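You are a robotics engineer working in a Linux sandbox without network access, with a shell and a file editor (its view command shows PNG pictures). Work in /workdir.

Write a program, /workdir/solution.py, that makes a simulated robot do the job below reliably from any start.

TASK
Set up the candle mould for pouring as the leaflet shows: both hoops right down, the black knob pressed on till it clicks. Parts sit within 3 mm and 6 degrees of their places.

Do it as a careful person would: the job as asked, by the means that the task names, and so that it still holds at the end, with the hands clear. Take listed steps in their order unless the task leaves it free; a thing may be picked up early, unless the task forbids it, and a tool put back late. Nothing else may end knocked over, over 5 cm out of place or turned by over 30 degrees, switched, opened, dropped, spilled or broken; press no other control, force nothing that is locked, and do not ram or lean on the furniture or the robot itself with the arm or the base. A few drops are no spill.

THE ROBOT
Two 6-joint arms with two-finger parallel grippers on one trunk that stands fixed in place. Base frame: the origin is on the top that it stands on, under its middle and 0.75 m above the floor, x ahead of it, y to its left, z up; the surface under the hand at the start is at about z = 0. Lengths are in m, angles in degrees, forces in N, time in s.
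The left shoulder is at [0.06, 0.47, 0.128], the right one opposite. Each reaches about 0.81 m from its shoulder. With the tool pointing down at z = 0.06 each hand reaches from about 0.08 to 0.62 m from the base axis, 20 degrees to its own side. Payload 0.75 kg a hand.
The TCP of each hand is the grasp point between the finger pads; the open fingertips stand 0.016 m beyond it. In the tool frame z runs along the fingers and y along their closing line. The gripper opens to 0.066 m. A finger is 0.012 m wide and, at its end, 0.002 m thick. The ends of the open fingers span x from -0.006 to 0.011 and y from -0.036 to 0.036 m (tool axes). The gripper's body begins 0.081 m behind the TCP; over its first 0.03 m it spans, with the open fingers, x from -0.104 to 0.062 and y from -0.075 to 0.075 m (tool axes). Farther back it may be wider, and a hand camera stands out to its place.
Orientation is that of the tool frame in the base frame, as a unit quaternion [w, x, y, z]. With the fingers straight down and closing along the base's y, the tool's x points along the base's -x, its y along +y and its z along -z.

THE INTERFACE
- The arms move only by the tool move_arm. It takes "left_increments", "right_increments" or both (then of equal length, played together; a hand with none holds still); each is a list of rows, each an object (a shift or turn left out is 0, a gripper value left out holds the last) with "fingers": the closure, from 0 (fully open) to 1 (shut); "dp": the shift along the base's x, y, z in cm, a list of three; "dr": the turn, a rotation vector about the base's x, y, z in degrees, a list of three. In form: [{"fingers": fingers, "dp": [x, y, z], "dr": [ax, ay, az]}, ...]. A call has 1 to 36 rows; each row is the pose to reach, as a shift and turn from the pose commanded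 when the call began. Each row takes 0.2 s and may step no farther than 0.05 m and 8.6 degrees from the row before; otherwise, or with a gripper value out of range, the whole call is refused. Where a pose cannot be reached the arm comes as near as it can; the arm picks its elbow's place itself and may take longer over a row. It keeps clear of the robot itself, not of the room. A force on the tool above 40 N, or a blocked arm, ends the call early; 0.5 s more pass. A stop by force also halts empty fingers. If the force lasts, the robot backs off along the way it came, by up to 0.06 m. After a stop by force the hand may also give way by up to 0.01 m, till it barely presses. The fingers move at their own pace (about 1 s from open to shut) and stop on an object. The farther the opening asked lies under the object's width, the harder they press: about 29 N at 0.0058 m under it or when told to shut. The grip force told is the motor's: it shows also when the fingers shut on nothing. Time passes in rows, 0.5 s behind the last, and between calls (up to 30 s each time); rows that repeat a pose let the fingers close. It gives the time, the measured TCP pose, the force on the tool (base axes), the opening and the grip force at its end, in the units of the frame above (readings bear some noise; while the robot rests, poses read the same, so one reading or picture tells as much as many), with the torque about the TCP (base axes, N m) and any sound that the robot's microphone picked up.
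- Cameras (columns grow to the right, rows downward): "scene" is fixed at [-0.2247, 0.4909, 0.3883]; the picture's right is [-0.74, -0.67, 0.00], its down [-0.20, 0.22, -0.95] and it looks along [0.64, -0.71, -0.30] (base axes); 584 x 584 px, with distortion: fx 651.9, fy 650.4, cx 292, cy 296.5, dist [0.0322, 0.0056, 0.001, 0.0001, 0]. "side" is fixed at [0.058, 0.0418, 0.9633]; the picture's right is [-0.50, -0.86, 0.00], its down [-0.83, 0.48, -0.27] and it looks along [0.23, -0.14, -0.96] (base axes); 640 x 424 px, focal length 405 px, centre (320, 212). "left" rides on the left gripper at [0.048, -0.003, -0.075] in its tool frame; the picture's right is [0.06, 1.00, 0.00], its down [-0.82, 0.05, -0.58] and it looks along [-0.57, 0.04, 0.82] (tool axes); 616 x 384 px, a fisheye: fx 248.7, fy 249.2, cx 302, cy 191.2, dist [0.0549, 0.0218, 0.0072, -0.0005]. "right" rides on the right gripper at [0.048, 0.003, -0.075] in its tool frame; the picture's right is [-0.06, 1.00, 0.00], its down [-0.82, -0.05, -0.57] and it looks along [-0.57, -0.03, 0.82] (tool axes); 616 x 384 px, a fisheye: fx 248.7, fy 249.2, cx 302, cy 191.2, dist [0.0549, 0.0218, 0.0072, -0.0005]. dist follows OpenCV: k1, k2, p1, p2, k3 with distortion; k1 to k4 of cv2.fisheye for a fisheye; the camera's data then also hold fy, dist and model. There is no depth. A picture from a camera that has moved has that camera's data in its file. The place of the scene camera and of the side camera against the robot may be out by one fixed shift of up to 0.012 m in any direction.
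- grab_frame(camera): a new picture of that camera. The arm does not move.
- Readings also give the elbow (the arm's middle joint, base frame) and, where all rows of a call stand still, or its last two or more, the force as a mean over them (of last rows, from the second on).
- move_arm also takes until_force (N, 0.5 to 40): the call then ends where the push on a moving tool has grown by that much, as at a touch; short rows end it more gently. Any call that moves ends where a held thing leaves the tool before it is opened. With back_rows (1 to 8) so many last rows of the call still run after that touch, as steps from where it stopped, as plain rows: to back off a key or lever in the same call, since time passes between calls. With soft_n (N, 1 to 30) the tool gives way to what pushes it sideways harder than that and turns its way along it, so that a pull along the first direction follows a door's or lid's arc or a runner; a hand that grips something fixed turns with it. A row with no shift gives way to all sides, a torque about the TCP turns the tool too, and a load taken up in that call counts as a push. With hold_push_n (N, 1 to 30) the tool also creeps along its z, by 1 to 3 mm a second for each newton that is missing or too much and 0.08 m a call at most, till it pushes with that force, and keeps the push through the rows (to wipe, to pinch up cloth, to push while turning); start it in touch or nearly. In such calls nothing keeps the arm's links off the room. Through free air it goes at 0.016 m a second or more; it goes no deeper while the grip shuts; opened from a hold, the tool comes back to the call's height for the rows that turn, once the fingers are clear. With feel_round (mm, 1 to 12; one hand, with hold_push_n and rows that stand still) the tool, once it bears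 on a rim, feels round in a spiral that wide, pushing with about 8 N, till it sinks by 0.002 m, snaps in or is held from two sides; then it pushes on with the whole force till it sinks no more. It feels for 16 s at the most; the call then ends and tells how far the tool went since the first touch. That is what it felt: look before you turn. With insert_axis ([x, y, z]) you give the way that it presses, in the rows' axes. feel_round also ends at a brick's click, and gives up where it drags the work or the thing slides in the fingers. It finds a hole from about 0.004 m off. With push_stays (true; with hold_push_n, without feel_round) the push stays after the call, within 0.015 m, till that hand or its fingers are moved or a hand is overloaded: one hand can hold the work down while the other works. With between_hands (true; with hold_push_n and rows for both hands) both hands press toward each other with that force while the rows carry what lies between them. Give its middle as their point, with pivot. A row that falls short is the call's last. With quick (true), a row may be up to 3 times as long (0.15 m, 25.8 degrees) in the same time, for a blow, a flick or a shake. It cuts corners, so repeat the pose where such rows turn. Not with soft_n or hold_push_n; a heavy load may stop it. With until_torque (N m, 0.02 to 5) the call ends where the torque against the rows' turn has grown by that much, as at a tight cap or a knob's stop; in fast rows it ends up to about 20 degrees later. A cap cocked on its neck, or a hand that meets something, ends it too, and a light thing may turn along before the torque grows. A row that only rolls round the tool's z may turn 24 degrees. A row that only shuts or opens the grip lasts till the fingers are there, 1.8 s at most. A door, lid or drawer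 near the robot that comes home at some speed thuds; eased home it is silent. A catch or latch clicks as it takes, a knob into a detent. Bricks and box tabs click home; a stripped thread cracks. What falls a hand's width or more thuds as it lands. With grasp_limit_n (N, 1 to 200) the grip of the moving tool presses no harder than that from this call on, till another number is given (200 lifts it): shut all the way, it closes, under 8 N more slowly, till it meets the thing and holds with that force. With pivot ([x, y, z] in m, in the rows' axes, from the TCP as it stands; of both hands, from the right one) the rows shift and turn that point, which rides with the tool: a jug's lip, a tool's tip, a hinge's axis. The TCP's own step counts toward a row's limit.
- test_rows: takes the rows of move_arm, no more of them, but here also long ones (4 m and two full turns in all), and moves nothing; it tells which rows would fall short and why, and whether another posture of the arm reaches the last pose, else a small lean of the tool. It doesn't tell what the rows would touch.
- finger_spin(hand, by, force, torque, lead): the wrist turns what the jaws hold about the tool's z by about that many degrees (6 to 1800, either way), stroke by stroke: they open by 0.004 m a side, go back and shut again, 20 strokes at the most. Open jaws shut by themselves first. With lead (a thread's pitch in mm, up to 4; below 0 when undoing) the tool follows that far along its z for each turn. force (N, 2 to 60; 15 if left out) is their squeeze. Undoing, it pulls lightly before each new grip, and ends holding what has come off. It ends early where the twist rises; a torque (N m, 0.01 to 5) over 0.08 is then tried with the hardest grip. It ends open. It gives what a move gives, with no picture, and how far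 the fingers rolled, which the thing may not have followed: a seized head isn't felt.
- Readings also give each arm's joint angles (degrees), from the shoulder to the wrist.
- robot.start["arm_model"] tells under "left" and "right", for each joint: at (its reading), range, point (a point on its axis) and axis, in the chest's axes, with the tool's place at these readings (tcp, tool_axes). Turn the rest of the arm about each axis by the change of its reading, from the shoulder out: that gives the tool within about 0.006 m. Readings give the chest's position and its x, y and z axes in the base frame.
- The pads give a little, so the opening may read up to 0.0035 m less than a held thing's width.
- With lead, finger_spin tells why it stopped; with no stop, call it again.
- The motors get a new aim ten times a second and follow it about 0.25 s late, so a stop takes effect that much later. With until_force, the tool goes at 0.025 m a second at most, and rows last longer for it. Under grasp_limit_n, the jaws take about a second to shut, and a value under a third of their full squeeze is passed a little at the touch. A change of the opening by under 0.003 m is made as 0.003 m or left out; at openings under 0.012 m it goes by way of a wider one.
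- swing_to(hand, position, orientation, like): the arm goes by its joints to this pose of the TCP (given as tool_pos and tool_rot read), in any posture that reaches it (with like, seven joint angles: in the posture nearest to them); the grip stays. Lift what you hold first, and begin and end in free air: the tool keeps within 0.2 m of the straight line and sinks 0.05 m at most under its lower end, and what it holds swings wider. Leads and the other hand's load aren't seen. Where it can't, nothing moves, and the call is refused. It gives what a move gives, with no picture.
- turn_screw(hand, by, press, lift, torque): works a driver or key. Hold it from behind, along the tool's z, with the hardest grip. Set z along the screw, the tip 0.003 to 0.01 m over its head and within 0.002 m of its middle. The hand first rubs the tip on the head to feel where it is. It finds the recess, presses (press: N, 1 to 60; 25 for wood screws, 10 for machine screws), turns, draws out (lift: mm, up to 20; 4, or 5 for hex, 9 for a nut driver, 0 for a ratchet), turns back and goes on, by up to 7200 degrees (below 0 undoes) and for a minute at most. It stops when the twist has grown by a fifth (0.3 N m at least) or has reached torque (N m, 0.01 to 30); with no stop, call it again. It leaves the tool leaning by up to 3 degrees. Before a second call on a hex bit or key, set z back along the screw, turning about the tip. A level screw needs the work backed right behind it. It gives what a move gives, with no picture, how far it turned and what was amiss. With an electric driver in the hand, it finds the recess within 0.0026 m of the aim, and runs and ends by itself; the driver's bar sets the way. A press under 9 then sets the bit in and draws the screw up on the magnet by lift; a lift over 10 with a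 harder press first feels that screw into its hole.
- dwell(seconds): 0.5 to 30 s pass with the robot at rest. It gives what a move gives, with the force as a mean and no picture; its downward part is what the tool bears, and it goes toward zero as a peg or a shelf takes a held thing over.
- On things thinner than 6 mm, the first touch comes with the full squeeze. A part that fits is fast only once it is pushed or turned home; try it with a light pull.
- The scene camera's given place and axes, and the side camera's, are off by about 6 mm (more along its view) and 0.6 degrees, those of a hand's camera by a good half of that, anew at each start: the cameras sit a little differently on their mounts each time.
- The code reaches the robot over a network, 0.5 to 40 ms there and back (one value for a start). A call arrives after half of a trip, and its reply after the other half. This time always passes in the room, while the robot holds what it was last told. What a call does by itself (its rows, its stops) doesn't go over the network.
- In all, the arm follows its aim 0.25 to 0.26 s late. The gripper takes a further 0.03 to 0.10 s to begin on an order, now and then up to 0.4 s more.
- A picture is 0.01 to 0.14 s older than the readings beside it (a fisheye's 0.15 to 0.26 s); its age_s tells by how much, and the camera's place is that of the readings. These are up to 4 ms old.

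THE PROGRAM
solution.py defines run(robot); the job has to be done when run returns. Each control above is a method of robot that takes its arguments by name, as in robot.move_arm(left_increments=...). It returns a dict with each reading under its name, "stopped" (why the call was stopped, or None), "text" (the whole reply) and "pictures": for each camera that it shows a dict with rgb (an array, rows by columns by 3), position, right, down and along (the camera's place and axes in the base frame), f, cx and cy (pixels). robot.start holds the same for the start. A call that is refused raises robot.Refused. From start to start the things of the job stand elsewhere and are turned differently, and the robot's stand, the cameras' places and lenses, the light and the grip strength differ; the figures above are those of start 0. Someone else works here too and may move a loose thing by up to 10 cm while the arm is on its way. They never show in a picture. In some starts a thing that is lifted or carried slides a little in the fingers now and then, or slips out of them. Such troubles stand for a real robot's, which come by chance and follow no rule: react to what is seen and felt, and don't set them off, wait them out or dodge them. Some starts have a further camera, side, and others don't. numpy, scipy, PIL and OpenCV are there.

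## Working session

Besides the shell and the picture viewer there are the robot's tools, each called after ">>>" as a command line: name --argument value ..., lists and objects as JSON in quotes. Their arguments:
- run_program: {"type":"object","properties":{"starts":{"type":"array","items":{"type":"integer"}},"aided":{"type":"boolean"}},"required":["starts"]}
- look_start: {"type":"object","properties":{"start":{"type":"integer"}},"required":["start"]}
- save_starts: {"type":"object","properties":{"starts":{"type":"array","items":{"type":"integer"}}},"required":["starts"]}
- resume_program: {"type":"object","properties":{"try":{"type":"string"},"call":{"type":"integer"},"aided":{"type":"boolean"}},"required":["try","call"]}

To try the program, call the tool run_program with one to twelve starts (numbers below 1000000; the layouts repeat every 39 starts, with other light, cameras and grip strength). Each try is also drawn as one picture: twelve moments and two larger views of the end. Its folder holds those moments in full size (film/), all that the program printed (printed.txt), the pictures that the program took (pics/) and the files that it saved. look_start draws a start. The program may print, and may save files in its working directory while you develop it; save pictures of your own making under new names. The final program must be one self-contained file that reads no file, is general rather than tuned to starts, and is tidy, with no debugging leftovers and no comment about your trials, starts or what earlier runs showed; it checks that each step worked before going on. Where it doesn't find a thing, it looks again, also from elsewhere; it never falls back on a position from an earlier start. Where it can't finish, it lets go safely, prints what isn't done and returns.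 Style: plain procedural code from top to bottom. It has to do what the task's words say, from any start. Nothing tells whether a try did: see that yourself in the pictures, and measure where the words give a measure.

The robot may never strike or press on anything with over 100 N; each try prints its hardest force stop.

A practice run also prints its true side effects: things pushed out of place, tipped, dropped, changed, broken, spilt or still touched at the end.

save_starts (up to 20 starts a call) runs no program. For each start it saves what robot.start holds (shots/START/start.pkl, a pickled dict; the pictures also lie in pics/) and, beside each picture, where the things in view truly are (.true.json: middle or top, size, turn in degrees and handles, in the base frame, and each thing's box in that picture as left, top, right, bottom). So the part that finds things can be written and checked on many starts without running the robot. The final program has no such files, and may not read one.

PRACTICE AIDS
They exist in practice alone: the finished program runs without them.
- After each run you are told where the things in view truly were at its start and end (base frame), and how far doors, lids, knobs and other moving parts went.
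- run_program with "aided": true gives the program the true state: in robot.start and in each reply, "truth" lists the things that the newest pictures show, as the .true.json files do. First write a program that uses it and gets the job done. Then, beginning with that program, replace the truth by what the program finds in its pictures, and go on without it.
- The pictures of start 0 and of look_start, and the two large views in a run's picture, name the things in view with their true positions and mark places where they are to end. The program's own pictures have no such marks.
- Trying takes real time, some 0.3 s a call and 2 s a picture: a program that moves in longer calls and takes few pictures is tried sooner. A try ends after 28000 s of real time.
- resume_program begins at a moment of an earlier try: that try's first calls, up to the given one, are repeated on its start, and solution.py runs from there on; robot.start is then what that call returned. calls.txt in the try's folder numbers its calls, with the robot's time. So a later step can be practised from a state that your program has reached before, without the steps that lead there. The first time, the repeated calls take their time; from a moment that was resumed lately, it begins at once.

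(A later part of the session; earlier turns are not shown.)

```bash
cd /workdir; cat src/c_arms.py
```

```text
# ---------------------------------------------------------------- the arms

HANDS = ("left", "right")
SHOULDER = {"left": np.array([0.06, 0.47, 0.128]), "right": np.array([0.06, -0.47, 0.128])}
JOINT_SIGN = {"left": np.array([-1, 1, 1, -1, 1, -1]), "right": np.ones(6)}
UPPER_ARM, FOREARM, WRIST_TO_TCP = np.array([0.05955, 0, 0.3]), 0.3, 0.1997
WRIST_TO_TOOL = np.array([[0, 0, 1.0], [0, 1, 0], [-1, 0, 0]])
LOWEST, HIGHEST = np.array([-120, -95, 10, -165, 8, -168]) * DEG, np.array([120, 66, 172, 165, 122, 168]) * DEG
FULL_OPENING = 0.066
TRUNK_GAP = 0.08

ARM = {hand: {} for hand in HANDS}
SCENE = {}
PARTS = {}
LAST_SEEN = {}


def chain(q):
    """The tool's pose seen from the shoulder, with each joint's axis and a point on it."""
    waist = rz(q[0])
    upper = waist @ ry(q[1])
    fore = upper @ ry(q[2] - np.pi / 2)
    rolled = fore @ rx(q[3])
    hand = rolled @ ry(q[4]) @ rx(q[5])
    elbow = upper @ UPPER_ARM
    wrist = elbow + FOREARM * fore[:, 0]
    return dict(p=wrist + WRIST_TO_TCP * hand[:, 0], R=hand @ WRIST_TO_TOOL,
                axes=np.array([UP, waist[:, 1], waist[:, 1], fore[:, 0], rolled[:, 1], hand[:, 0]]),
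                points=np.array([0 * UP, 0 * UP, elbow, wrist, wrist, wrist]))


def jacobian(links, point):
    """How the joints turn (first three rows) and shift a point that rides with the tool."""
    return np.c_[links["axes"], np.cross(links["axes"], point - links["points"])].T


def joints_for(p, R):
    """The joint angles for a tool pose seen from the shoulder; None where it is out of reach."""
    wrist = p - WRIST_TO_TCP * R[:, 2]
    d, upper = norm(wrist), norm(UPPER_ARM)
    if not 0.05 < d < upper + FOREARM:
        return None
    rise = np.arctan2(wrist[2], norm(wrist[:2])) + np.arccos((upper ** 2 + d * d - FOREARM ** 2) / (2 * upper * d))
    bend = np.arccos((upper ** 2 + FOREARM ** 2 - d * d) / (2 * upper * FOREARM))
    waist = np.arctan2(wrist[1], wrist[0])
    shoulder = np.pi / 2 - rise - np.arctan2(UPPER_ARM[0], UPPER_ARM[2])
    elbow = 1.5 * np.pi - shoulder - rise - bend
    M = (rz(waist) @ ry(shoulder + elbow - np.pi / 2)).T @ R @ WRIST_TO_TOOL.T
    return np.array([waist, shoulder, elbow, np.arctan2(M[1, 0], -M[2, 0]),
                     np.arccos(np.clip(M[0, 0], -1, 1)), np.arctan2(M[0, 1], M[0, 2])])


def upright(yaw, tilt=0.0):
    """Fingers down and the camera looking along yaw; tilt swings the fingers that way too."""
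    return rz(yaw) @ ry(-tilt) @ np.diag([-1.0, 1.0, -1.0])


def sag(q):
    """How far gravity draws each joint from its aim."""
    links = chain(q)
    elbow, wrist = links["points"][2:4]
    masses = [(elbow / 2, 0.8, 2), ((elbow + wrist) / 2, 0.75, 3), (wrist + 0.09 * links["R"][:, 2], 0.9, 6)]
    torque = sum(-9.81 * mass * jacobian(links, centre)[5] * (np.arange(6) < n) for centre, mass, n in masses)
    return 0.153 * DEG * torque


def heed(reply):
    """Take up a reply's readings; the joint angles are sharpened with the tool's pose."""
    for hand in HANDS:
        w, x, y, z = reply[hand + "_tool_rot"]
        p, R = reply[hand + "_tool_pos"] - SHOULDER[hand], Rotation.from_quat([x, y, z, w]).as_matrix()
        q = np.delete(reply[hand + "_joint angles"], 2) * DEG * JOINT_SIGN[hand]
        links = chain(q)
        weight = 1 / np.repeat([6e-4, 5e-5, 8e-4], [3, 3, 6])
        A = np.vstack([jacobian(links, links["p"]), np.eye(6)]) * weight[:, None]
        b = np.r_[rotvec(R @ links["R"].T), p - links["p"], np.zeros(6)] * weight
        ARM[hand].update(q=q + np.linalg.lstsq(A, b, rcond=None)[0], opening=reply[hand + "_opening"])
    SCENE["heard"] += reply["text"].partition("heard:")[2].split("\n")[0]
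    return reply


def wake(robot):
    """Set up each arm as the readings have it, before anything is known of the board."""
    PARTS.clear()
    LAST_SEEN.clear()
    SCENE.update(board=body(BOARD), base=body(BASE), heard="")
    heed(robot.start)
    for hand in HANDS:
        arm, picture, model = ARM[hand], robot.start["pictures"][hand], robot.start["arm_model"][hand]
        tool = dict(p=np.array(robot.start[hand + "_tool_pos"]), R=np.array(model["tool_axes"]).T)
        mount = relative(tool, dict(p=picture["position"], R=picture_axes(picture)))
        arm.update(mount=dict(p=mount["p"], R=turn(rotvec(mount["R"]))), holds=None, shots=[], lens=lens_of(picture),
                   errors=no_errors(hand), aim=chain(arm["q"] - 0.8 * sag(arm["q"])), bias=np.zeros(6),
                   friction=np.array([0.27, 0.2, 0.25, 0.08, 0.1, 0.33]) * DEG)


def lens_of(picture):
    return dict(focal=np.array([picture["f"], picture["fy"]]), centre=np.array([picture["cx"], picture["cy"]]),
                dist=picture["dist"], size=np.array(picture["rgb"].shape[1::-1]))


def picture_axes(picture):
    return np.array([picture["right"], picture["down"], picture["along"]], float).T


def no_errors(hand):
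    """An arm's errors are six joint offsets, its shoulder's place, and its camera's turn and shift on the mount."""
    return np.r_[np.zeros(6), SHOULDER[hand], np.zeros(6)]


def tool_at(errors, q):
    links = chain(q + errors[:6])
    return dict(p=links["p"] + errors[6:9], R=links["R"])


def tool_of(hand):
    return tool_at(ARM[hand]["errors"], ARM[hand]["q"])


def camera_at(arm, errors, q):
    mount = dict(p=arm["mount"]["p"] + errors[12:], R=turn(errors[9:12]) @ arm["mount"]["R"])
    return carried(tool_at(errors, q), mount)


def camera_jacobian(arm, q):
    errors = arm["errors"]
    links, J = chain(q + errors[:6]), np.zeros((6, 15))
    J[:, :6] = jacobian(links, camera_at(arm, errors, q)["p"] - errors[6:9])
    J[3:, 6:9] = np.eye(3)
    J[:, 9:] = np.kron(np.eye(2), links["R"])
    return J


def pose_camera(cam, errors):
    """Set the picture's pose, and that of the fingers in it, by the arm's errors."""
    cam.update(camera_at(ARM[cam["hand"]], errors, cam["q"]))
    cam["tool"] = tool_at(errors, cam["q"])
    cam["fingers"] = [relative(cam, f) for f in finger_bodies(cam["tool"], cam["opening"])]
    return cam


def photograph(robot, hand):
    arm, picture = ARM[hand], robot.grab_frame(camera=hand)["pictures"][hand]
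    img = blur(picture["rgb"], 0.6)
    cam = dict(lens_of(picture), hand=hand, q=arm["q"], opening=arm["opening"], img=img, green=greenness(img))
    return pose_camera(cam, arm["errors"])


def calibrate(arm):
    """Fit the arm's errors to its pictures of the board; those taken near its present pose count most."""
    here = chain(arm["shots"][-1]["q"])
    for _ in range(3):
        H = arm["prior_info"].copy()
        g = H @ (arm["prior"] - arm["errors"])
        for shot in arm["shots"]:
            there, cam = chain(shot["q"]), camera_at(arm, arm["errors"], shot["q"])
            far = min(3, norm(there["p"] - here["p"]) / 0.05 + norm(rotvec(there["R"] @ here["R"].T)))
            info = np.linalg.inv(shot["cov"] + spread(0.04, 0.2) * (1 + far) ** 2)
            miss = np.r_[rotvec(shot["R"] @ cam["R"].T), shot["p"] - cam["p"]]
            if len(arm["shots"]) > 3 and shot is not arm["shots"][-1]:
                info /= 1 + miss @ info @ miss / 25
            J = camera_jacobian(arm, shot["q"])
            H += J.T @ info @ J
            g += J.T @ info @ miss
        arm["errors"] = arm["errors"] + np.linalg.solve(H, g)
    arm["cov"] = np.linalg.inv(H)


def things(cam=None, without=None):
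    """The loose parts as last seen; a held one rides with the tool of the picture, if it is that hand's."""
    out = [part for name, part in PARTS.items() if name != without]
    for hand, arm in ARM.items():
        if arm["holds"] and arm["holds"]["name"] != without:
            out.append(carried(cam["tool"] if cam and cam["hand"] == hand else tool_of(hand), arm["holds"]))
    return out


def register(cam, guess=None):
    """Match the board in a picture and learn the arm's errors from it.  True if it matched."""
    arm = ARM[cam["hand"]]
    pose_camera(cam, arm["errors"])
    J = camera_jacobian(arm, cam["q"])
    cov = 9 * J @ arm["cov"] @ J.T + spread(0.3, 1.5)
    doubt = np.sqrt(np.trace(cov[:3, :3])) / DEG
    board = start = body(BOARD + BASE)
    if doubt > 6:
        start = best_turn(cam, board, cam["p"]) if guess is None else best_turn(cam, body(BOARD + BASE, guess), guess)
    stages = (COARSE if doubt > 2 else NEAR if doubt > 1 else []) + FINE
    found = refine([cam], start, things(cam), cov, stages, local(start, cam["p"]), start)
    if found["fit"] < 0.45 and doubt <= 2:
        doubt = 3
        found = refine([cam], board, things(cam), spread(doubt, 15), WIDE + COARSE + NEAR + FINE, cam["p"])
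    trace("register", cam, found, doubt)
    if found["fit"] < 0.45 or found["support"] < (120 if doubt > 2 else 30):
        return False
    arm["shots"].append(dict(relative(found, dict(p=cam["p"], R=cam["R"])), q=cam["q"], cov=found["cov"]))
    calibrate(arm)
    pose_camera(cam, arm["errors"])
    return True


def look(robot, hand):
    cam = photograph(robot, hand)
    register(cam)
    return cam


# ---------------------------------------------------------------- moving

def meets_trunk(hand, p, R):
    """Whether the forearm comes too near the trunk's post for a tool pose seen from the shoulder."""
    wrist, post = (p - WRIST_TO_TCP * R[:, 2])[:2], -SHOULDER[hand][:2]
    return norm(post - wrist * np.clip(post @ wrist / (wrist @ wrist), 0, 1)) < TRUNK_GAP


def joints_to(hand, pose):
    """The joint readings at which the tool truly has this pose; None where it can't."""
    errors = ARM[hand]["errors"]
    p = pose["p"] - errors[6:9]
    q = joints_for(p, pose["R"])
    if q is None or q[2] < LOWEST[2] or meets_trunk(hand, p, pose["R"]):
        return None
    q = wrap(q - errors[:6])
    return q if (q >= LOWEST).all() and (q <= HIGHEST).all() else None


def joint_path(hand, q0, q1, step):
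    """Rows from one posture to another, the TCP on a straight line, gentle at both ends."""
    errors = ARM[hand]["errors"][:6]
    a, b = chain(q0 + errors), chain(q1 + errors)
    swing = max(np.abs(q1 - q0).max(), norm(rotvec(b["R"] @ a["R"].T)))
    n = int(np.ceil(1.3 * max(norm(b["p"] - a["p"]) / step, swing / (5 * DEG)) + 0.5))
    path = []
    for t in np.arange(1, n + 1) / n:
        t = 0.5 * t + 0.25 * (1 - np.cos(np.pi * t))
        between = q0 + t * (q1 - q0) + errors
        q = joints_for(a["p"] + t * (b["p"] - a["p"]), chain(between)["R"])
        path.append((between if q is None else between + wrap(q - between)) - errors)
    return path


def send(robot, hand, aims, fingers=None):
    """Play joint aims as rows, with rows put in between where a step would be too long."""
    arm, poses = ARM[hand], []
    for q in aims:
        last, new = poses[-1] if poses else arm["aim"], chain(q)
        swing = rotvec(new["R"] @ last["R"].T)
        n = int(max(norm(new["p"] - last["p"]) / 0.048, norm(swing) / (8.3 * DEG))) + 1
        poses += [dict(p=last["p"] + t * (new["p"] - last["p"]), R=turn(t * swing) @ last["R"])
                  for t in np.arange(1, n + 1) / n]
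    for i in range(0, len(poses), 36):
        rows = [dict(dp=(100 * (pose["p"] - arm["aim"]["p"])).tolist(),
                     dr=(rotvec(pose["R"] @ arm["aim"]["R"].T) / DEG).tolist()) for pose in poses[i:i + 36]]
        if fingers is not None:
            rows = [dict(row, fingers=float(fingers)) for row in rows]
        try:
            reply = heed(robot.move_arm(**{hand + "_increments": rows}))
        except robot.Refused as refusal:
            raise RuntimeError(f"a move was refused: {refusal}") from refusal
        arm["aim"] = poses[i:i + 36][-1]
        if "out of reach" in reply["text"]:
            reply = dict(reply, stopped="a row fell short")
        if reply["stopped"]:
            arm["aim"] = chain(arm["q"] - sag(arm["q"]) + arm["bias"])
            break
    return reply


def drive(robot, hand, path, fingers=None, free=True):
    """Follow joint postures, leading each joint by its sag and friction.  Free moves tune that lead."""
    arm = ARM[hand]
    postures, aims = [arm["q"]] + path, []
    for i, q in enumerate(path):
        way = np.clip((q - postures[max(0, i - 3)]) / (0.15 * DEG), -1, 1)
        droop = sag(q)
        neutral = q - droop + arm["bias"]
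        aims.append(neutral + way * (arm["friction"] + 0.4 * np.abs(droop)))
    reply = send(robot, hand, aims + [aims[-1], aims[-1], neutral], fingers)
    miss = path[-1] - arm["q"]
    if free and not reply["stopped"]:
        miss = np.clip(miss, -0.5 * DEG, 0.5 * DEG) * (np.abs(way) == 1)
        arm["bias"] += 0.12 * miss
        arm["friction"] = np.maximum(0, arm["friction"] + 0.08 * miss * way)
    trace("drive", hand, path[-1], arm["q"], way, reply)
    if reply["stopped"]:
        raise RuntimeError(f"the {hand} arm was stopped: {reply['stopped']}")
    return reply


def go(robot, hand, poses, fingers=None, step=0.035, free=True):
    """Take the tool through true poses on straight lines."""
    path = [ARM[hand]["q"]]
    for pose in poses:
        q = joints_to(hand, pose)
        if q is None:
            raise RuntimeError(f"the {hand} hand can't reach {pose['p'].round(3)}")
        path += joint_path(hand, path[-1], q, step)
    return drive(robot, hand, path[1:], fingers, free)


def robot_pose(hand, x, y, z, yaw, tilt):
    """A tool pose given in the robot's own frame, with its angles in degrees."""
    return dict(p=np.array([x, y, z]) - SHOULDER[hand] + ARM[hand]["errors"][6:9], R=upright(yaw * DEG, tilt * DEG))


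# ---------------------------------------------------------------- getting to know the board

SURVEY = {"right": [(0.30, -0.19, 0.26, 0, 0), (0.26, -0.13, 0.25, 15, -20), (0.38, -0.15, 0.27, -5, 14),
                    (0.38, -0.38, 0.25, 5, 14), (0.25, -0.33, 0.25, -10, -20), (0.33, -0.28, 0.25, 80, -10)],
          "left": [(0.31, 0.06, 0.25, -25, 0), (0.23, 0.04, 0.24, -10, -16), (0.25, 0.17, 0.24, 5, -20),
                   (0.38, 0.12, 0.25, 10, 14), (0.33, 0.16, 0.24, -85, -5)]}
SURVEY_SHIFTS = [(0, 0, 0, 0, 0), (0.03, 0, 0.01, 15, 6), (0.02, 0, 0, -15, 10)]
PARK = {"left": (0.30, 0.42, 0.25, -10, 0), "right": (0.30, -0.50, 0.25, 0, 0)}


def park(robot, hand):
    """Take a hand that is high over the board straight out to its side."""
    go(robot, hand, [robot_pose(hand, *PARK[hand])])


def survey_poses(hand, shift):
    poses = [robot_pose(hand, *np.add(pose, shift)) for pose in SURVEY[hand]]
    return [pose for pose in poses if joints_to(hand, pose) is not None]


def survey(robot, hand, shift):
    cams = []
    for pose in survey_poses(hand, shift):
        go(robot, hand, [pose], fingers=0)
        cams.append(photograph(robot, hand))
    park(robot, hand)
    return cams


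def learn_arm(hand, cams, base):
    """Calibrate an arm from its survey; base is the base's rough place in the robot's frame.  True if it worked."""
    arm = ARM[hand]
    mount, mount_cov = fit_mount(cams, arm["mount"])
    cov = np.diag(np.r_[np.array([3, 1.5, 1.5, 3, 2, 3]) * DEG, 0.02, 0.02, 0.003, np.zeros(6)] ** 2)
    cov[9:, 9:] = mount_cov + spread(0.05, 0.1)
    prior = np.r_[np.zeros(6), SHOULDER[hand] - np.r_[base, 0], mount]
    arm.update(prior=prior, prior_info=np.linalg.inv(cov), errors=prior, cov=cov, shots=[])
    spots = [spot_base(pose_camera(cam, prior)) for cam in cams]
    waiting = sorted(range(len(cams)), key=lambda i: -spots[i][1])
    for _ in range(2):
        for i in list(waiting):
            guess = np.r_[spots[i][0], 0] if not arm["shots"] and spots[i][1] > 1 else None
            if register(cams[i], guess):
                waiting.remove(i)
    for cam in cams:
        pose_camera(cam, arm["errors"])
    return len(arm["shots"]) > 2


def get_bearings(robot):
    """Photograph the board with both hands and calibrate both arms on it.  If that fails, look from elsewhere."""
    park(robot, "left")
    for shift in SURVEY_SHIFTS:
        right, left = survey(robot, "right", shift), survey(robot, "left", shift)
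        base = max((spot_base(cam) for cam in right), key=lambda spot: spot[1])[0]
        if learn_arm("right", right, base):
            if learn_arm("left", left, (SHOULDER["right"] - ARM["right"]["errors"][6:9])[:2]):
                return right + left
        for hand in HANDS:
            ARM[hand]["errors"] = no_errors(hand)
    raise LookupError("the board is nowhere to be seen")
```

```bash
cd /workdir; cat src/d_find.py src/x_run.py src/z_dev.py
```

```text
# ---------------------------------------------------------------- finding the parts

KINDS = {"pin": "pin", "first half": "half", "second half": "half", "large hoop": "red", "small hoop": "blue",
         "collar": "collar", "bar": "bar", "knob": "knob"}
MAT_COLOUR = np.array([0.92, 1.12, 0.96])
CELL = 1.5 * MM

# Round parts seen from above: inner and outer radius and height (mm).  And the leans at which a fallen part may lie.
RINGS = dict(red=(23, 29, 12), blue=(21, 27, 12), collar=(21, 29, 24), knob=(0, 9, 13), pin=(5, 15, 15))
LEANS = dict(pin=[96, 80, 64], half=[90, -90], red=[90], blue=[90], collar=[84], bar=[], knob=[90])


def ramp(value, low, high):
    return np.clip((value - low) / (high - low), 0, 1).astype(np.float32)


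def likeness(cam, kind):
    """How much each pixel looks like a part of this kind, with the mat as the standard of colour."""
    if "looks" not in cam:
        mat = cam["img"][cam["green"] > 0.9]
        img = cam["img"] * MAT_COLOUR / (np.median(mat, axis=0) if len(mat) > 500 else 110 * MAT_COLOUR)
        r, g, b = img.transpose(2, 0, 1) + 0.02
        light, tint = img.mean(2).astype(np.float32), np.ptp(img, axis=2) / (img.max(2) + 0.05)
        grey = ramp(tint, 0.3, 0.15)
        ridge = cv2.morphologyEx(b.astype(np.float32), cv2.MORPH_TOPHAT, np.ones((13, 13))) / (b + 0.1)
        cam["looks"] = dict(red=ramp(1 - np.maximum(g, b) / r, 0.3, 0.45),
                            blue=ramp(np.minimum(1 - r / b, 2 * (1 - g / b)), 0.2, 0.4),
                            collar=grey * ramp(light, 0.9, 1.4),
                            bar=ramp(1 - b / g, 0.3, 0.5) * ramp(g / r, 0.55, 0.68) * ramp(g / r, 1.05, 0.95),
                            knob=ramp(light, 0.85, 0.6) * (1 - cam["green"]),
                            half=ramp(tint, 0.35, 0.2) * ramp(ridge, 0.05, 0.2),
                            pin=grey * (1 - cam["green"]) * ramp(light, 0.6, 0.9))
    return cam["looks"][kind]


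def on_mat(spots, margin):
    low, high = np.array([MAT_X, MAT_Y]).T * MM
    return ((spots > low - margin) & (spots < high + margin)).all(-1)


def ground(spots):
    return MAT * on_mat(spots, 3 * MM)


def middle(part):
    return world(part, part["solids"][0]["mid"])


def stands(part):
    return part["R"][2, 2] > 0.9


def on_mould(part):
    return stands(part) and norm((part["p"] - SCENE["base"]["p"])[:2]) < 8 * MM


def resting(kind, lean):
    """A part that rests at the origin, its axis leaning toward x by so many degrees."""
    part = dict(body(SHAPES[kind], R=ry(lean * DEG)), kind=kind)
    return dict(part, p=-np.r_[middle(part)[:2], surface_points(part)[:, 2].min()])


def stencil(part):
    """Weights for what a resting part covers from above, less a margin round it, and the height of that outline."""
    kind, reach = part["kind"], 43.5 * MM if stands(part) else 96 * MM
    x, y = np.meshgrid(span(reach, CELL) / MM, span(reach, CELL) / MM, indexing="ij")
    r = np.hypot(x, y)
    if not stands(part):
        rays = np.dstack([x * MM, y * MM, -10 + 0 * x]).reshape(-1, 3)
        top = (10 - 10 * cast([part], 10 * UP, rays / norm(rays)[:, None])[0] / norm(rays)).reshape(x.shape) / MM
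        inside = (top > 0) & ((top < 45) | (kind != "pin"))
        beside, off = (cv2.distanceTransform(np.uint8(~mask), cv2.DIST_L2, 3) * CELL / MM for mask in (inside, top > 0))
        edge = inside & (cv2.erode(np.uint8(inside), np.ones((3, 3))) == 0)
        around, z = (off > 4) & (beside < 11), top[edge].mean()
    elif kind == "bar":
        inside, around, z = (abs(x) < 32) & (abs(y) < 5), (abs(x) < 42) & (abs(y) > 11) & (abs(y) < 17), 8
    elif kind == "half":
        inside, z = (abs(r - 19.5) < 1.6) & (x > 0), 100
        around = ((abs(abs(r - 19.5) - 5.5) < 1.5) & (x > 0)) | ((abs(r - 19.5) < 1.6) & (x < -3))
    else:
        low, high, z = RINGS[kind]
        inside, around = (r >= low) & (r < high), ((r > high + 5) & (r < high + 11)) | (r < low - 10)
    return (inside / inside.sum() - around / around.sum()).astype(np.float32), z * MM


def candidates(cams, model, floor):
    """The places and yaws on a floor where the pictures best agree with a resting part's stencil."""
    kind, (weights, height) = model["kind"], stencil(model)
    grid = ground_grid((-0.03, 0), 0.32, 0.51, CELL)
    total, seen = 0, 0
    for cam in cams:
        looks = likeness(cam, "pin" if kind == "half" and not stands(model) else kind)
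        plan, sight = plan_view(cam, looks, grid, floor + height)
        weight = sight * ramp(norm(grid - cam["p"][:2]) / cam["p"][2], 1.5, 0.5)
        total, seen = total + plan * weight, seen + weight
    merged = (total / (seen + 0.1)).astype(np.float32)
    best, yaws = np.full(merged.shape, -1.0), np.zeros(merged.shape)
    for yaw in [0] if kind in RINGS and stands(model) else range(0, 360, 12 if stands(model) else 6):
        spin = cv2.getRotationMatrix2D((len(weights) // 2,) * 2, yaw, 1)
        score = cv2.filter2D(merged, -1, cv2.warpAffine(weights, spin, weights.shape))
        best, yaws = np.maximum(best, score), np.where(score > best, yaw * DEG, yaws)
    best *= {MAT: on_mat(grid, 0.02) & (np.abs(grid).max(2) > 0.058),
             BASE_TOP: np.abs(grid).max(2) < 0.07,
             0: ~on_mat(grid, -0.01) & (grid[..., 0] < 0.22)}[floor]
    found = []
    for _ in range(5 if stands(model) else 2):
        cell = np.unravel_index(best.argmax(), best.shape)
        for flip in [0] if stands(model) or kind == "pin" else [0, np.pi]:
            found.append((best[cell], carried(dict(p=np.r_[grid[cell], floor], R=rz(yaws[cell] + flip)), model)))
        best[norm(grid - grid[cell]) < (0.025 if stands(model) else 0.05)] = -1
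    return found


def surroundings(cam=None, without=None):
    return [SCENE["board"], SCENE["base"]] + things(cam, without)


def watching(cams, point, count=3):
    """The pictures that show a point best: near it, and clear of the fingers."""
    def merit(cam):
        uv = project(cam, point + 0.02 * np.array([(1, 0, 0), (-1, 0, 0), (0, 1, 0), (0, -1, 0), (0, 0, 0)]))
        return (in_view(cam, uv) * sample(free_of_fingers(cam), uv)).mean() / norm(point - cam["p"]) ** 2
    return [cam for cam in sorted(cams, key=merit, reverse=True)[:count] if merit(cam) > 0]


def clearly_better(part, other):
    return part["support"] > 1.12 * other["support"] and part["fit"] > 1.12 * other["fit"]


def support_of(part):
    """The point of a loose part whose height is surest, in its own axes."""
    return 13 * MM * UP if part["kind"] == "pin" else local(part, middle(part))


def fit_loose(cams, part, name=None):
    """Fit a loose part to the pictures.  It stays as it rests unless it clearly leans on something."""
    cams, others = watching(cams, middle(part)), surroundings(None, name)
    spin = 10 if part["kind"] in ("half", "bar") else 0.01
    tilt, lift = (0.05, 0.2) if len(cams) > 1 else (0.3, 1.0)
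    if part["kind"] == "bar":
        tilts, lift = [6, 6], 4
    else:
        tilts = [tilt, tilt] if part["R"][2, 2] > 0.999 else [3, 0.7]
    covs = spread([*tilts, spin], [3, 3, lift], part["R"]), spread([5, 5, spin], 3, part["R"])
    level, free = (refine(cams, part, others, cov, NEAR + FINE, support_of(part)) for cov in covs)
    return free if clearly_better(free, level) else level


def settled(half):
    """A lying half as it comes to rest where it is; across the mat's edge, that is aslant."""
    centre, tips = world(half, np.array([13, 0, 46]) * MM), turn(lattice(span(12, 1.5), span(12, 1.5), [0]) * DEG)
    points = (surface_points(half) - centre) @ tips.transpose(0, 2, 1) + centre
    lifts = (ground(points[..., :2]) - points[..., 2]).max(1)
    return turned(half, tips[lifts.argmin()], centre, lifts.min() * UP)


def fit_fallen(cams, part):
    """Fit a lying part, which may be some way off its stencil.  A pin may be propped up and a half may have rolled."""
    side, rise = part["R"][:, 1], np.arcsin(part["R"][2, 2]) / DEG
    dips = [angle for angle in span(9, 1.5) if rise - angle > -7] if part["kind"] == "pin" else [0]
    rolls = span(24, 24) if part["kind"] == "half" and part["R"][2, 0] < 0 else [0]
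    if part["kind"] == "half" and not on_mat(middle(part)[:2], -0.05):
        part = settled(part)
    turns = lattice(span(6, 1.5), dips, span(8, 8) if len(rolls) > 1 else [0]) * DEG @ [UP, side, part["R"][:, 2]]
    shifts = lattice(span(6, 2), span(4, 1)) * MM @ [np.cross(side, UP), side]
    cams, pivot = watching(cams, middle(part)), world(part, support_of(part))
    guesses = [dict(part, R=part["R"] @ rz(roll * DEG)) for roll in rolls]
    fits = [fit_loose(cams, best_shift(cams, guess, surroundings(), pivot, turns, shifts)) for guess in guesses]
    return max(fits, key=lambda fit: fit["support"] * fit["fit"])


def sureness(part, floor):
    """Over 1 for a sure find: by its colour, by how well its edges match, and by how many of them show.

    A lying half may mirror what is beside it, so that its edges hardly show; but nothing else has its colour and size.
    """
    plenty = dict(pin=200, half=200, bar=100, knob=40).get(part["kind"], 150)
    evidence = part["score"] * part["fit"] * min(1, part["support"] / plenty)
    by_colour = min(part["score"] / 0.6, part["fit"] / 0.2) if part["kind"] == "half" and not stands(part) else 0
    return max(by_colour, min(part["fit"] / 0.28, evidence / (0.125 if floor else 0.18)))


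def likelier(part, other):
    """Of two readings of one thing the one with more edges matched is likelier; of two things, the closer match."""
    if norm(middle(part) - middle(other)) < 0.03 and not face_down(part) and not face_down(other):
        return part["support"] * part["fit"] > other["support"] * other["fit"]
    return part["score"] * part["fit"] ** 2 > other["score"] * other["fit"] ** 2


def neighbours(name):
    """The loose parts near a part, nearest first."""
    gaps = {other: norm(middle(part) - middle(PARTS[name])) for other, part in PARTS.items() if not on_mould(part)}
    return [other for other in sorted(gaps, key=gaps.get) if other != name and gaps[other] < 0.14]


def known(guess):
    """Whether a candidate is where another part is known to be."""
    return any(norm((middle(guess) - middle(other))[:2]) < (0.008 if on_mould(other) else 0.02) for other in things())


def find(cams, name, least=1.0):
    """Search the pictures for a part, standing or fallen, on the mat, the base or the table.  True if found."""
    PARTS.pop(name, None)
    kind, found = KINDS[name], None
    for floor, lean in lattice([MAT, BASE_TOP, 0], [0] + LEANS[kind]):
        if found and on_mat(middle(found)[:2], 0) and (floor == 0 or (stands(found) and found["fit"] > 0.5)):
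            break
        for score, guess in candidates(cams, resting(kind, lean), floor):
            if score > 0.17 and not known(guess):
                part = dict(fit_fallen(cams, guess) if lean else fit_loose(cams, guess), name=name, score=score)
                trace("candidate", name, score, part, floor, lean)
                if sureness(part, floor) > least and (not found or likelier(part, found)):
                    found = part
    if found:
        PARTS[name] = found
    return found is not None


def find_again(cams, name, least=1.0):
    """Search for a lost part.  Whatever moved it may have moved its neighbours too, so these are checked as well."""
    if not find(cams, name, least):
        return False
    for other in neighbours(name):
        was, PARTS[other] = PARTS[other], fit_loose(cams, PARTS[other], other)
        if PARTS[other]["fit"] < 0.28 and not find(cams, other):
            PARTS[other] = was
    return True




def find_parts(robot, cams):
    """Find all the parts before a hand goes down among them.  One that doesn't show is sought again in its turn."""
    for name in reversed(KINDS):
        find(cams, name)
    for name in KINDS:
        if name not in PARTS:
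            try:
                search(robot, name, 1)
            except RuntimeError as trouble:
                print(f"{name}: {trouble}")


def stand_clear(robot):
    """Put back what is still held and take both hands away."""
    for attempt in range(4):
        try:
            if attempt:
                recover(robot)
            for hand in sorted(HANDS, key=lambda hand: not ARM[hand]["holds"]):
                if ARM[hand]["holds"]:
                    put_back(robot, hand)
                retire(robot, hand)
            return
        except RuntimeError as trouble:
            print(f"clearing up: {trouble}")


def run(robot):
    wake(robot)
    todo = list(KINDS)
    try:
        find_parts(robot, get_bearings(robot))
        while todo and install(robot, todo[0]):
            todo.pop(0)
    except Exception as trouble:
        print(f"{todo[0]}: {trouble}")
    stand_clear(robot)
    print("Not done: " + ", ".join(todo) if todo else "The mould is set up.")
# ======== development harness (not part of the final program)
import pickle as _pk, os as _os, time as _time, copy as _copy, builtins as _bi
_LOG=[]; _HOOK=[]; _OUT=[]
_REPLAY=_os.environ.get('REPLAY')
def _note(*a):
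    t=' '.join(str(x) for x in a); _OUT.append(t)
    if _REPLAY: _bi.print(t)
def print(*a):
    _note('!!',*a)
    if not _REPLAY: _bi.print('[%d]'%(len(_LOG)-1),' '.join(map(str,a)).replace('the commanded pose is now the measured one','')[:110])
def trace(tag,*a):
    for h in _HOOK: h(tag,*a)
class _Rec:
    def __init__(s,robot): s._r=robot; s.start=robot.start; s.Refused=robot.Refused; _LOG.append(('start',{},robot.start))
    def __getattr__(s,n):
        f=getattr(s._r,n)
        def call(**k):
            r=f(**k); _LOG.append((n,k,r))
            ex=[l for l in r['text'].split('\n') if not l.startswith(('t:','left_','right_','chest','left joints','right joints'))]
            if n!='grab_frame' and (ex or r['stopped']): _note('  call',len(_LOG)-1,ex)
            return r
        return call
_run=run
def run(robot):
    t0=_time.process_time()
    try: _run(_Rec(robot))
    except Exception:
        import traceback; _note(traceback.format_exc()); print(traceback.format_exc().strip().split('\n')[-1])
    finally:
        _note('cpu %.0f s, calls %d, pictures %d'%(_time.process_time()-t0,len(_LOG)-1,_npic()))
        if not _REPLAY: _pk.dump(_LOG,open('log.pkl','wb')); open('notes.txt','w').write('\n'.join(_OUT)+'\n')
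def _say(tag,*a):
    f=lambda v,k=1e3: '('+' '.join('%.1f'%(x*k) for x in v)+')'
    if tag=='settle': _note('  settle',a[0],f(a[1]))
    if tag=='register' and (a[1]['fit']<0.45 or a[2]<6 and norm(relative(a[1],a[0])['p']-a[0]['p'])>0.003): _note('  register pic%d %.2f/%.0f'%(_npic(),a[1]['fit'],a[1]['support']),f(relative(a[1],a[0])['p']-a[0]['p']))
    if tag in('fit','judge'): _note('  %s pic%d %s %.2f/%.0f'%(tag,_npic(),a[1].get('name'),a[1]['fit'],a[1]['support']),f(a[1]['p']),'moved',f(a[1]['p']-a[2]['p']),f(rotvec(a[1]['R']@a[2]['R'].T),1/DEG))
    if tag=='held':
        h=relative(a[0]['tool'],a[1]); _note('  held pic%d %s %.2f/%.0f'%(_npic(),a[1]['name'],a[1]['fit'],a[1]['support']),'at',f(a[1]['p']),'change',f(h['p']-a[2]['p']),f(rotvec(h['R']@a[2]['R'].T),1/DEG))
    if tag=='base' and norm(a[1]['p']-SCENE['base']['p'])>0.0007: _note('  base %.2f/%.0f'%(a[1]['fit'],a[1]['support']),f(a[1]['p']))
    if tag=='take': _note('  take',a[0],'%.2f'%a[1],a[2],a[3] and 'tilt %.0f open %.0f pinch %s'%(tilt_of(a[3])/DEG,a[3]['opening']*1e3,f(a[3]['pinch'])),f(PARTS[a[0]]['p']))
    if tag=='shut': _note('  shut %.1f'%(a[1]*1e3))
    if tag=='foot': _note('  foot',a[0],f(a[1]['p']),_LOG[-1][2]['left_contact_force' if ARM['left']['holds'] else 'right_contact_force'])
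    if tag=='mark':
        _note('== %s (call %d, pic %d)'%(a[0],len(_LOG)-1,_npic()))
        if not _REPLAY: _pk.dump((ARM,SCENE,PARTS,LAST_SEEN),open('mark_%d.pkl'%(len(_LOG)-1),'wb'))
def _npic(): return sum(n=='grab_frame' for n,k,r in _LOG)
def _resume(robot,path):
    a,s,p,l=_pk.load(open('/workdir/runs/'+path,'rb')); ARM.update(a); SCENE.update(s); PARTS.update(p); LAST_SEEN.update(l)
_HOOK.append(_say)

def standing(kind, spot, yaw=0.0):
    return dict(body(SHAPES[kind], np.r_[spot, MAT], rz(yaw)), kind=kind)
```

```bash
cd /workdir; cat src/e_plan.py
```

```text
# ---------------------------------------------------------------- planning

# For each part, heights of its foot in mm: where it is clear of the mould, where it meets the rim that it has
# to pass, the stages that it is lowered by and where it rests; and the yaws that it may have, if it shows one.
SEATS = {"pin": dict(clear=42, rim=25, stages=[12.5], rest=15),
         "first half": dict(clear=47, rim=35, stages=[30, 22.5], rest=25, yaws=[-90]),
         "second half": dict(clear=47, rim=35, stages=[30, 22.5], rest=25, yaws=[90]),
         "large hoop": dict(clear=188, rim=125, stages=[119, 105, 91, 81, 70], rest=35),
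         "small hoop": dict(clear=188, rim=125, stages=[119, 107, 95, 83], rest=86.5),
         "collar": dict(clear=188, rim=125, stages=[119, 110], rest=113),
         "bar": dict(clear=186, rim=171, stages=[165, 153, 138], rest=141, yaws=[90, -90]),
         "knob": dict(clear=186, rim=171, stages=[165, 156], rest=157.5)}
UNGUIDED = ("bar", "knob")
DETOUR = dict.fromkeys(SHAPES, 3.0) | dict(pin=12.0)

# The hand as boxes (x from, x to, y from, y to, z from, z to); a finger's y counts from its tip.
FINGER_BOXES = np.array([(-4, 12, 0, 4, 8, 16), (-9, 14, 0, 10, -5, 8), (-15, 17, 1, 17, -22, -5),
                         (-22, 21, 2, 26, -40, -22), (-28, 28, 5, 30, -81, -40)]) * MM
PALM_BOXES = np.array([(-104, 62, -75, 75, -150, -81), (34, 66, -20, 20, -100, -66),
                       (-50, 50, -50, 50, -240, -150)]) * MM
PAD = np.array([4.5, 0, 9]) * MM

# Each kind's radius and height (mm); the width and height at which a round one is pinched; and the greatest slant
# of a grip (degrees) with which it can still be seated.
SIZE = dict(pin=(17.3, 156), half=(23, 100), red=(28.4, 16), blue=(26.5, 16), collar=(29, 28), bar=(33.5, 14),
            knob=(10, 21))
PINCH = dict(red=(56.8, 14), blue=(53, 11), collar=(56, 17), knob=(19.8, 12))
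MOST_TILT = dict(pin=85, half=10, red=10, blue=20, collar=40, bar=10, knob=20)
ALL_ROUND = np.arange(0, 360, 15)


def robot_points():
    """Points on the trunk and on the arms' feet."""
    angle, z = lattice(ALL_ROUND[::2] * DEG, np.arange(0, 0.45, 0.015)).T
    rings = np.c_[np.cos(angle), np.sin(angle), 0 * z]
    foot, post = (radius * rings + np.outer(z, UP) for radius in (0.06, 0.03))
    points = [foot[z < 0.12], post[z > 0.12]] + [foot[z < 0.2] + SHOULDER[hand] * [1, 1, 0] for hand in HANDS]
    return np.vstack(points) + ARM["right"]["errors"][6:9] - SHOULDER["right"]


def obstacles(*without):
    """Points on all that stands on the board, on the slope behind it that is kept for the leaflet, and on the robot."""
    y, z = lattice(span(0.25, 0.015), np.arange(0, 0.27, 0.015)).T
    slope = np.c_[0.203 + 0.63 * z, y, z]
    bodies = [SCENE["board"], SCENE["base"]] + [part for name, part in PARTS.items() if name not in without]
    return np.vstack([slope, robot_points()] + [surface_points(b) for b in bodies])


def hand_boxes(opening):
    return np.vstack([FINGER_BOXES + np.array([0, 0, 1, 1, 0, 0]) * opening / 2, PALM_BOXES])


def clearance(tool, opening, cloud, held=None):
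    """The least gap between the hand, with what it holds, and the points."""
    X = local(tool, cloud)
    X = X[(np.abs(X[:, :2]) < 0.14).all(1) & (X[:, 2] < 0.05)]
    X[:, 1] = np.abs(X[:, 1])
    boxes = hand_boxes(opening)
    gap = norm(np.maximum(0, np.maximum(boxes[:, ::2] - X[:, None], X[:, None] - boxes[:, 1::2]))).min(initial=0.035)
    if held:
        radius, height = np.array(SIZE[held["kind"]]) * MM
        X = local(carried(tool, held), cloud)
        if held["kind"] == "pin":
            radius = np.where(X[:, 2] > 0.03, 3 * MM, radius)
        beside, beyond = norm(X[:, :2]) - radius, np.maximum(-X[:, 2], X[:, 2] - height)
        gap = min(gap, np.hypot(np.maximum(beside, 0), np.maximum(beyond, 0)).min())
    return gap


def palm_height(tool):
    corners = np.array([(b[i], s * b[3], b[k]) for b in PALM_BOXES for i in (0, 1) for s in (-1, 1) for k in (4, 5)])
    return world(tool, corners)[:, 2].min()


def lowest_point(part):
    r, z = part["solids"][0]["profile"].T
    upness = part["R"][2, 2]
    return part["p"][2] + (z * upness - r * np.sqrt(max(0, 1 - upness ** 2))).min()


def fingertips(tool, opening):
    return world(tool, lattice([-1 * MM, 11.3 * MM], [-opening / 2, opening / 2], [15.6 * MM]))


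def headroom(tool, held=None):
    """How high the hand, with what it holds, is over the mat."""
    tips = fingertips(tool, FULL_OPENING)[:, 2].min()
    return min(palm_height(tool), tips, lowest_point(carried(tool, held)) if held else np.inf) - MAT


def raised(pose, dz):
    return dict(pose, p=pose["p"] + dz * UP)


def backed(tool, distance):
    return dict(tool, p=world(tool, [0, 0, -distance]))


def tool_for(part, held):
    """The tool's pose that gives a held part the pose of part."""
    R = part["R"] @ held["R"].T
    return dict(p=part["p"] - R @ held["p"], R=R)


def grip(kind, yaw, tilt, pinch, width, slack, cost):
    """A part's pose in the tool's axes with its point pinch between the pads, which come in width + slack apart."""
    R, pinch = upright(yaw * DEG, tilt * DEG).T, np.array(pinch) * MM
    return dict(p=PAD - R @ pinch, R=R, kind=kind, solids=SHAPES[kind], pinch=pinch, width=width * MM,
                opening=min(FULL_OPENING, (width + slack) * MM), cost=cost + max(2 * tilt, -3.5 * tilt) * DEG)


def grips(part):
    """The grips on a part, cheapest first, in groups that differ only by a turn that the part doesn't show."""
    kind, groups = part["kind"], []
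    for slack, cost in ((14, 0), (8, 1.5)):
        if kind == "bar":
            groups += [[grip(kind, yaw, 0, (x, 0, z), width, slack, cost + abs(x) / 8)] for yaw in (0, 180)
                       for x, z, width in ((0, 10, 16), (-4, 10, 16), (4, 10, 16), (-22, 9, 12), (22, 9, 12))]
            groups += [[grip(kind, yaw, 0, (0, 0, 16), 16, slack, cost + 2)] for yaw in ALL_ROUND]
        elif kind == "half" and stands(part):
            groups += [[grip(kind, yaw, 0, (8, 0, 90), 42, slack, cost)] for yaw in (0, 180)]
            groups += [[grip(kind, angle + side, tilt, rz(angle * DEG) @ (19.5, 0, 90), 3, slack, cost + 2)]
                       for angle in (0, -25, 25, -50, 50) for side in (-90, 90) for tilt in (0, 20)]
        elif kind == "half":
            slants = [(tilt * way, z) for tilt in range(55, 126, 10) for way in (1, -1) for z in (35, 50, 74)]
            groups += [[grip(kind, yaw, tilt, (x, 0, z), 46 - 3 * (z > 60), slack, cost + x / 10 + abs(50 - z) / 20)]
                       for yaw in (0, 180) for x in (2, 10.5) for tilt, z in slants]
        elif kind == "pin":
            for tilt in range(0, 81, 10):
                heights = [(156 - 64 / np.cos(tilt * DEG), 0)] if tilt < 55 else [(50, 0), (35, 0.5), (64, 1), (80, 4)]
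                groups += [[grip(kind, yaw, tilt, (0, 0, z), 6, 2 * slack, cost + more) for yaw in ALL_ROUND]
                           for z, more in heights]
        else:
            width, z = PINCH[kind]
            groups += [[grip(kind, yaw, tilt, (0, 0, z + 2 * np.sin(2 * tilt * DEG)), width, slack, cost)
                        for yaw in ALL_ROUND] for tilt in range(0, 81, 10)]
    return sorted(groups, key=lambda group: group[0]["cost"])


def tilt_of(held):
    return np.arccos(np.clip(-held["R"][2, 2], -1, 1))


def strain(hand, poses):
    """How awkward the poses are for the arm; infinite if one is out of reach."""
    worst = 0
    for pose in poses:
        q = joints_to(hand, pose)
        if q is None or palm_height(pose) < MAT + 0.008:
            return np.inf
        q = q / DEG
        worst = max(worst, max(0, 45 - q[2]) / 15 + max(0, q[2] - 150) / 15 + (q[3] / 45) ** 2
                    + max(0, 30 - q[4], q[4] - 110) / 15 + (q[5] / 200) ** 2 + max(0, abs(q[5]) - 150) / 8)
    return worst


def pose_cost(hand, poses, opening, cloud):
    """How awkward and how crowded the poses are for a hand; the first is the lowest."""
    tips = fingertips(poses[0], opening)
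    cost = strain(hand, poses) if (tips[:, 2] > ground(tips[:, :2])).all() else np.inf
    gap = min(clearance(pose, opening, cloud) for pose in poses) if cost < np.inf else 0
    return cost + 3 * max(0, 1 - gap / 0.018) ** 2 + (4 * MM / gap) ** 2 if gap > 1.5 * MM else np.inf


def lifted(hand, pose, z):
    """The pose at another height, drawn toward the shoulder as far as the arm's reach asks; None if that fails."""
    back = ARM[hand]["errors"][6:8] - pose["p"][:2]
    for share in np.arange(0, 0.45, 0.03):
        moved = dict(p=np.r_[pose["p"][:2] + share * back, z], R=pose["R"])
        q = joints_to(hand, moved)
        if q is not None and q[2] > 25 * DEG:
            return moved
    return None


def ways_between(hand, start, goal):
    """Lists of waypoints that go up, across (round about, perhaps) and down; short and low ones first."""
    way = goal["p"] - start["p"] + 1e-9
    side = np.cross(UP, way) / norm(way[:2])
    lowest = 0 if ARM[hand]["holds"] or norm(way[:2]) < 0.04 else 0.15
    ups, downs = ([pose for pose in [end] + [lifted(hand, end, z) for z in np.arange(end["p"][2] + 0.025, 0.335, 0.025)]
                   if pose and pose["p"][2] > lowest] for end in (start, goal))
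    halfway = tool_at(ARM[hand]["errors"], (ARM[hand]["q"] + joints_to(hand, goal)) / 2)["R"]
    bends = [[lifted(hand, dict(p=start["p"] + way / 2 + bend * side, R=halfway), z)]
             for bend in (0, -0.06, 0.06, -0.12, 0.12, -0.2, 0.2) for z in np.arange(0.05, 0.335, 0.04) if z > lowest]
    ways = [[start, up] + bend + [down, goal] for up in ups for down in downs for bend in [[]] + bends if all(bend)]

    def effort(poses):
        p = np.array([pose["p"] for pose in poses])
        return norm(np.diff(p, axis=0)) @ (0.4 + p[1:, 2] + p[:-1, 2]) + 0.01 * len(p)
    return sorted(ways, key=effort)


def route(hand, goal, opening):
    """Waypoints on a clear way to a tool pose.  Near its ends the way may be as tight as they are."""
    arm, cloud, start = ARM[hand], obstacles(), tool_of(hand)
    if joints_to(hand, goal) is None:
        raise RuntimeError(f"the {hand} hand can't reach {goal['p'].round(3)}")

    def gap(tool):
        return min(clearance(tool, opening, cloud, arm["holds"]), headroom(tool, arm["holds"]))

    def leeway(a, b):
        q = [arm["q"] if pose is start else joints_to(hand, pose) for pose in (a, b)]
        tools = [tool_at(arm["errors"], q) for q in joint_path(hand, *q, 0.015)]
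        gaps = [(gap(tool), min(tight + 0.2 * norm(tool["p"] - p) for p, tight in ends)) for tool in tools]
        return min((gap for gap, enough in gaps if gap < enough), default=np.inf)

    ends = [(pose["p"], gap(pose) - 0.3 * abs(gap(pose)) - 0.001) for pose in (start, goal)]
    ways, known = ways_between(hand, start, goal), {}
    for margin in (0.02, 0.01, 0.005, 0.002):
        for poses in ways:
            legs = [(a, b) for a, b in zip(poses, poses[1:]) if a is not b]
            for a, b in sorted(legs, key=lambda leg: (id(leg[0]), id(leg[1])) not in known):
                if (id(a), id(b)) not in known:
                    known[id(a), id(b)] = leeway(a, b)
                if known[id(a), id(b)] < margin:
                    break
            else:
                return [b for _, b in legs]
    raise RuntimeError(f"the {hand} hand finds no clear way")


def viewpoint(hand, point, back, height, swing=0.0):
    """A tool pose from which the camera looks at a point from the side of its own arm."""
    away = point[:2] - ARM[hand]["errors"][6:8]
    yaw = np.arctan2(away[1], away[0]) + swing
    for more, tilt in lattice(np.arange(0, 0.4, 0.03), np.array([0, 10, 20]) * DEG):
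        pose = dict(p=np.r_[point[:2], height] - rz(yaw)[:, 0] * (back + more), R=upright(yaw, tilt))
        if strain(hand, [pose]) < 1 and clearance(pose, FULL_OPENING, obstacles()) > 0.015:
            return pose
    raise RuntimeError(f"the {hand} hand finds no place to look from")


def hover(part, held):
    """The tool's pose drawn back from its grip on a part, with the fingertips well clear of that."""
    ends = world(held, np.outer([0, SIZE[part["kind"]][1] * MM], UP))
    return backed(tool_for(part, held), max(0.045, 0.04 - ends[:, 2].min()))


def handling_cost(hand, part, held, cloud):
    """How awkward it is for a hand to take the part up, or put it down, with this grip."""
    tool = tool_for(part, held)
    return pose_cost(hand, [tool, backed(tool, 0.022), hover(part, held)], held["opening"], cloud)


def cheapest(options):
    return min(options, key=lambda option: option[0])


def seat_plan(hand, name, held, cloud):
    """The best yaw at which a hand can bring the part it holds to its seat, as (cost, yaw).

    The base is at the end of the left arm's reach, so that arm seats only the pin, which doesn't stand safely.
    """
    seat, options = SEATS[name], [(np.inf, 0)]
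    cloud = cloud[norm(cloud[:, :2]) > 0.035]
    fit_grip = norm(held["pinch"][:2]) < 15 * MM and tilt_of(held) < (MOST_TILT[held["kind"]] + 8) * DEG
    if fit_grip and (hand == "right" or name == "pin"):
        for yaw in np.array(seat.get("yaws", ALL_ROUND)) * DEG:
            low, high = (tool_for(dict(p=z * MM * UP, R=rz(yaw)), held) for z in (seat["stages"][-1], seat["clear"]))
            cost = pose_cost(hand, [low, high, backed(low, 0.05)], held["opening"], cloud)
            options.append((cost + 2 * (hand == "left"), yaw))
    return cheapest(options)


def landing(place, held):
    """A part's pose as it is let go on a place.  A squat one in a slanting grip leans, to keep the hand off the mat."""
    lean = 0 if held["kind"] in ("pin", "half") else np.clip(tilt_of(held) - 30 * DEG, 0, 28 * DEG)
    axis = np.cross(UP, tool_for(place, held)["R"][:, 2])
    part = dict(place, R=turn(lean * axis / (norm(axis) + 1e-9)) @ place["R"])
    return raised(part, MAT - surface_points(part)[:, 2].min())


def detours(held):
    """How often a part must be put down if this grip can't seat it: twice for a half that it can't even stand up."""
    return 2 if held["kind"] == "half" and palm_height(tool_for(dict(p=0 * UP, R=np.eye(3)), held)) < 0.012 else 1


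def take_plan(name, part, cloud, hands, most_detours):
    """The best hand and grip for a part, as (cost, hand, grip); one that can't seat it costs detours."""
    best = (np.inf, None, None)
    for group in grips(part):
        detour = DETOUR[part["kind"]] * detours(group[0]) ** 2 if detours(group[0]) <= most_detours else np.inf
        for hand in hands:
            if group[0]["cost"] < best[0]:
                cost, held = cheapest((handling_cost(hand, part, held, cloud), held) for held in group)
                if cost + held["cost"] < best[0]:
                    cost += held["cost"] + min(seat_plan(hand, name, held, cloud)[0], detour)
                    best = cheapest([best, (cost, hand, held)])
    return best


def can_take(name, cloud):
    return take_plan(name, PARTS[name], cloud, HANDS, 2)[0] < np.inf


def first_to_take(name):
    """The part itself, or a loose neighbour that has to be moved before a hand can get at it."""
    if not can_take(name, obstacles(name)):
        for other in neighbours(name):
            if can_take(name, obstacles(name, other)) and can_take(other, obstacles(other)):
                return other
    return name


def lying_as_held(held):
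    """A long part at rest on its side, rolled so that the hand that holds it is above."""
    down = held["R"][2]
    if held["kind"] == "half":
        return resting("half", 90 if down[0] > 0 else -90)
    model = resting("pin", LEANS["pin"][0])
    return dict(model, R=model["R"] @ rz(-np.arctan2(down[1], down[0])))


def best_place(hand, held, model, due):
    """Where to rest a held part as the model does: good to take it up again, and away from the part that is due."""
    name, kind, cloud, best = held["name"], held["kind"], obstacles(), (np.inf, None)
    points, tree = surface_points(model), cKDTree(cloud[:, :2])
    spots = lattice(np.arange(-0.12, 0.16, 0.02), span(0.34, 0.02))
    spots = spots[(tree.query(spots)[0] > SIZE[kind][0] * MM + 0.018) & (np.abs(spots).max(1) > 0.08)]
    if due in PARTS:
        spots = spots[norm(spots - middle(PARTS[due])[:2]) > 0.14]
    reach = np.max([norm(spots - ARM[h]["errors"][6:8]) for h in (hand, "right")], 0)
    slant, more = np.sin(tilt_of(held)) * stands(model), int(kind == "half" and not stands(model))
    for tried, spot in enumerate(spots[np.argsort(np.abs(reach - 0.4 - 0.1 * slant))]):
        options = []
        for yaw in ALL_ROUND * DEG:
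            frame = dict(p=np.r_[spot, MAT], R=rz(yaw))
            place, under = carried(frame, model), world(frame, points)[:, :2]
            if on_mat(under, 0).all() and tree.query(under)[0].min() > 0.015:
                options.append((handling_cost(hand, landing(place, held), held, cloud), place))
        for cost, place in sorted(options, key=lambda option: option[0])[:1 if kind in RINGS and stands(model) else 8]:
            if cost < best[0]:
                best = cheapest([best, (cost + take_plan(name, place, cloud, ["right"], more)[0], place)])
        if best[0] < (1 if stands(model) else 5) + 3 * more + 0.04 * tried:
            break
    return best[1]


def rest_plan(hand, held, due):
    """Where a hand should put its part: upright if it can, but a pin that is held from the side is laid down."""
    sideways = held["kind"] in ("pin", "half") and np.sin(tilt_of(held)) > 0.8
    models = [] if sideways and (held["kind"] == "pin" or detours(held) > 1) else [resting(held["kind"], 0)]
    for model in models + ([lying_as_held(held)] if sideways else []):
        place = best_place(hand, held, model, due)
        if place:
            return place
    raise LookupError("there is no place to put it")
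```

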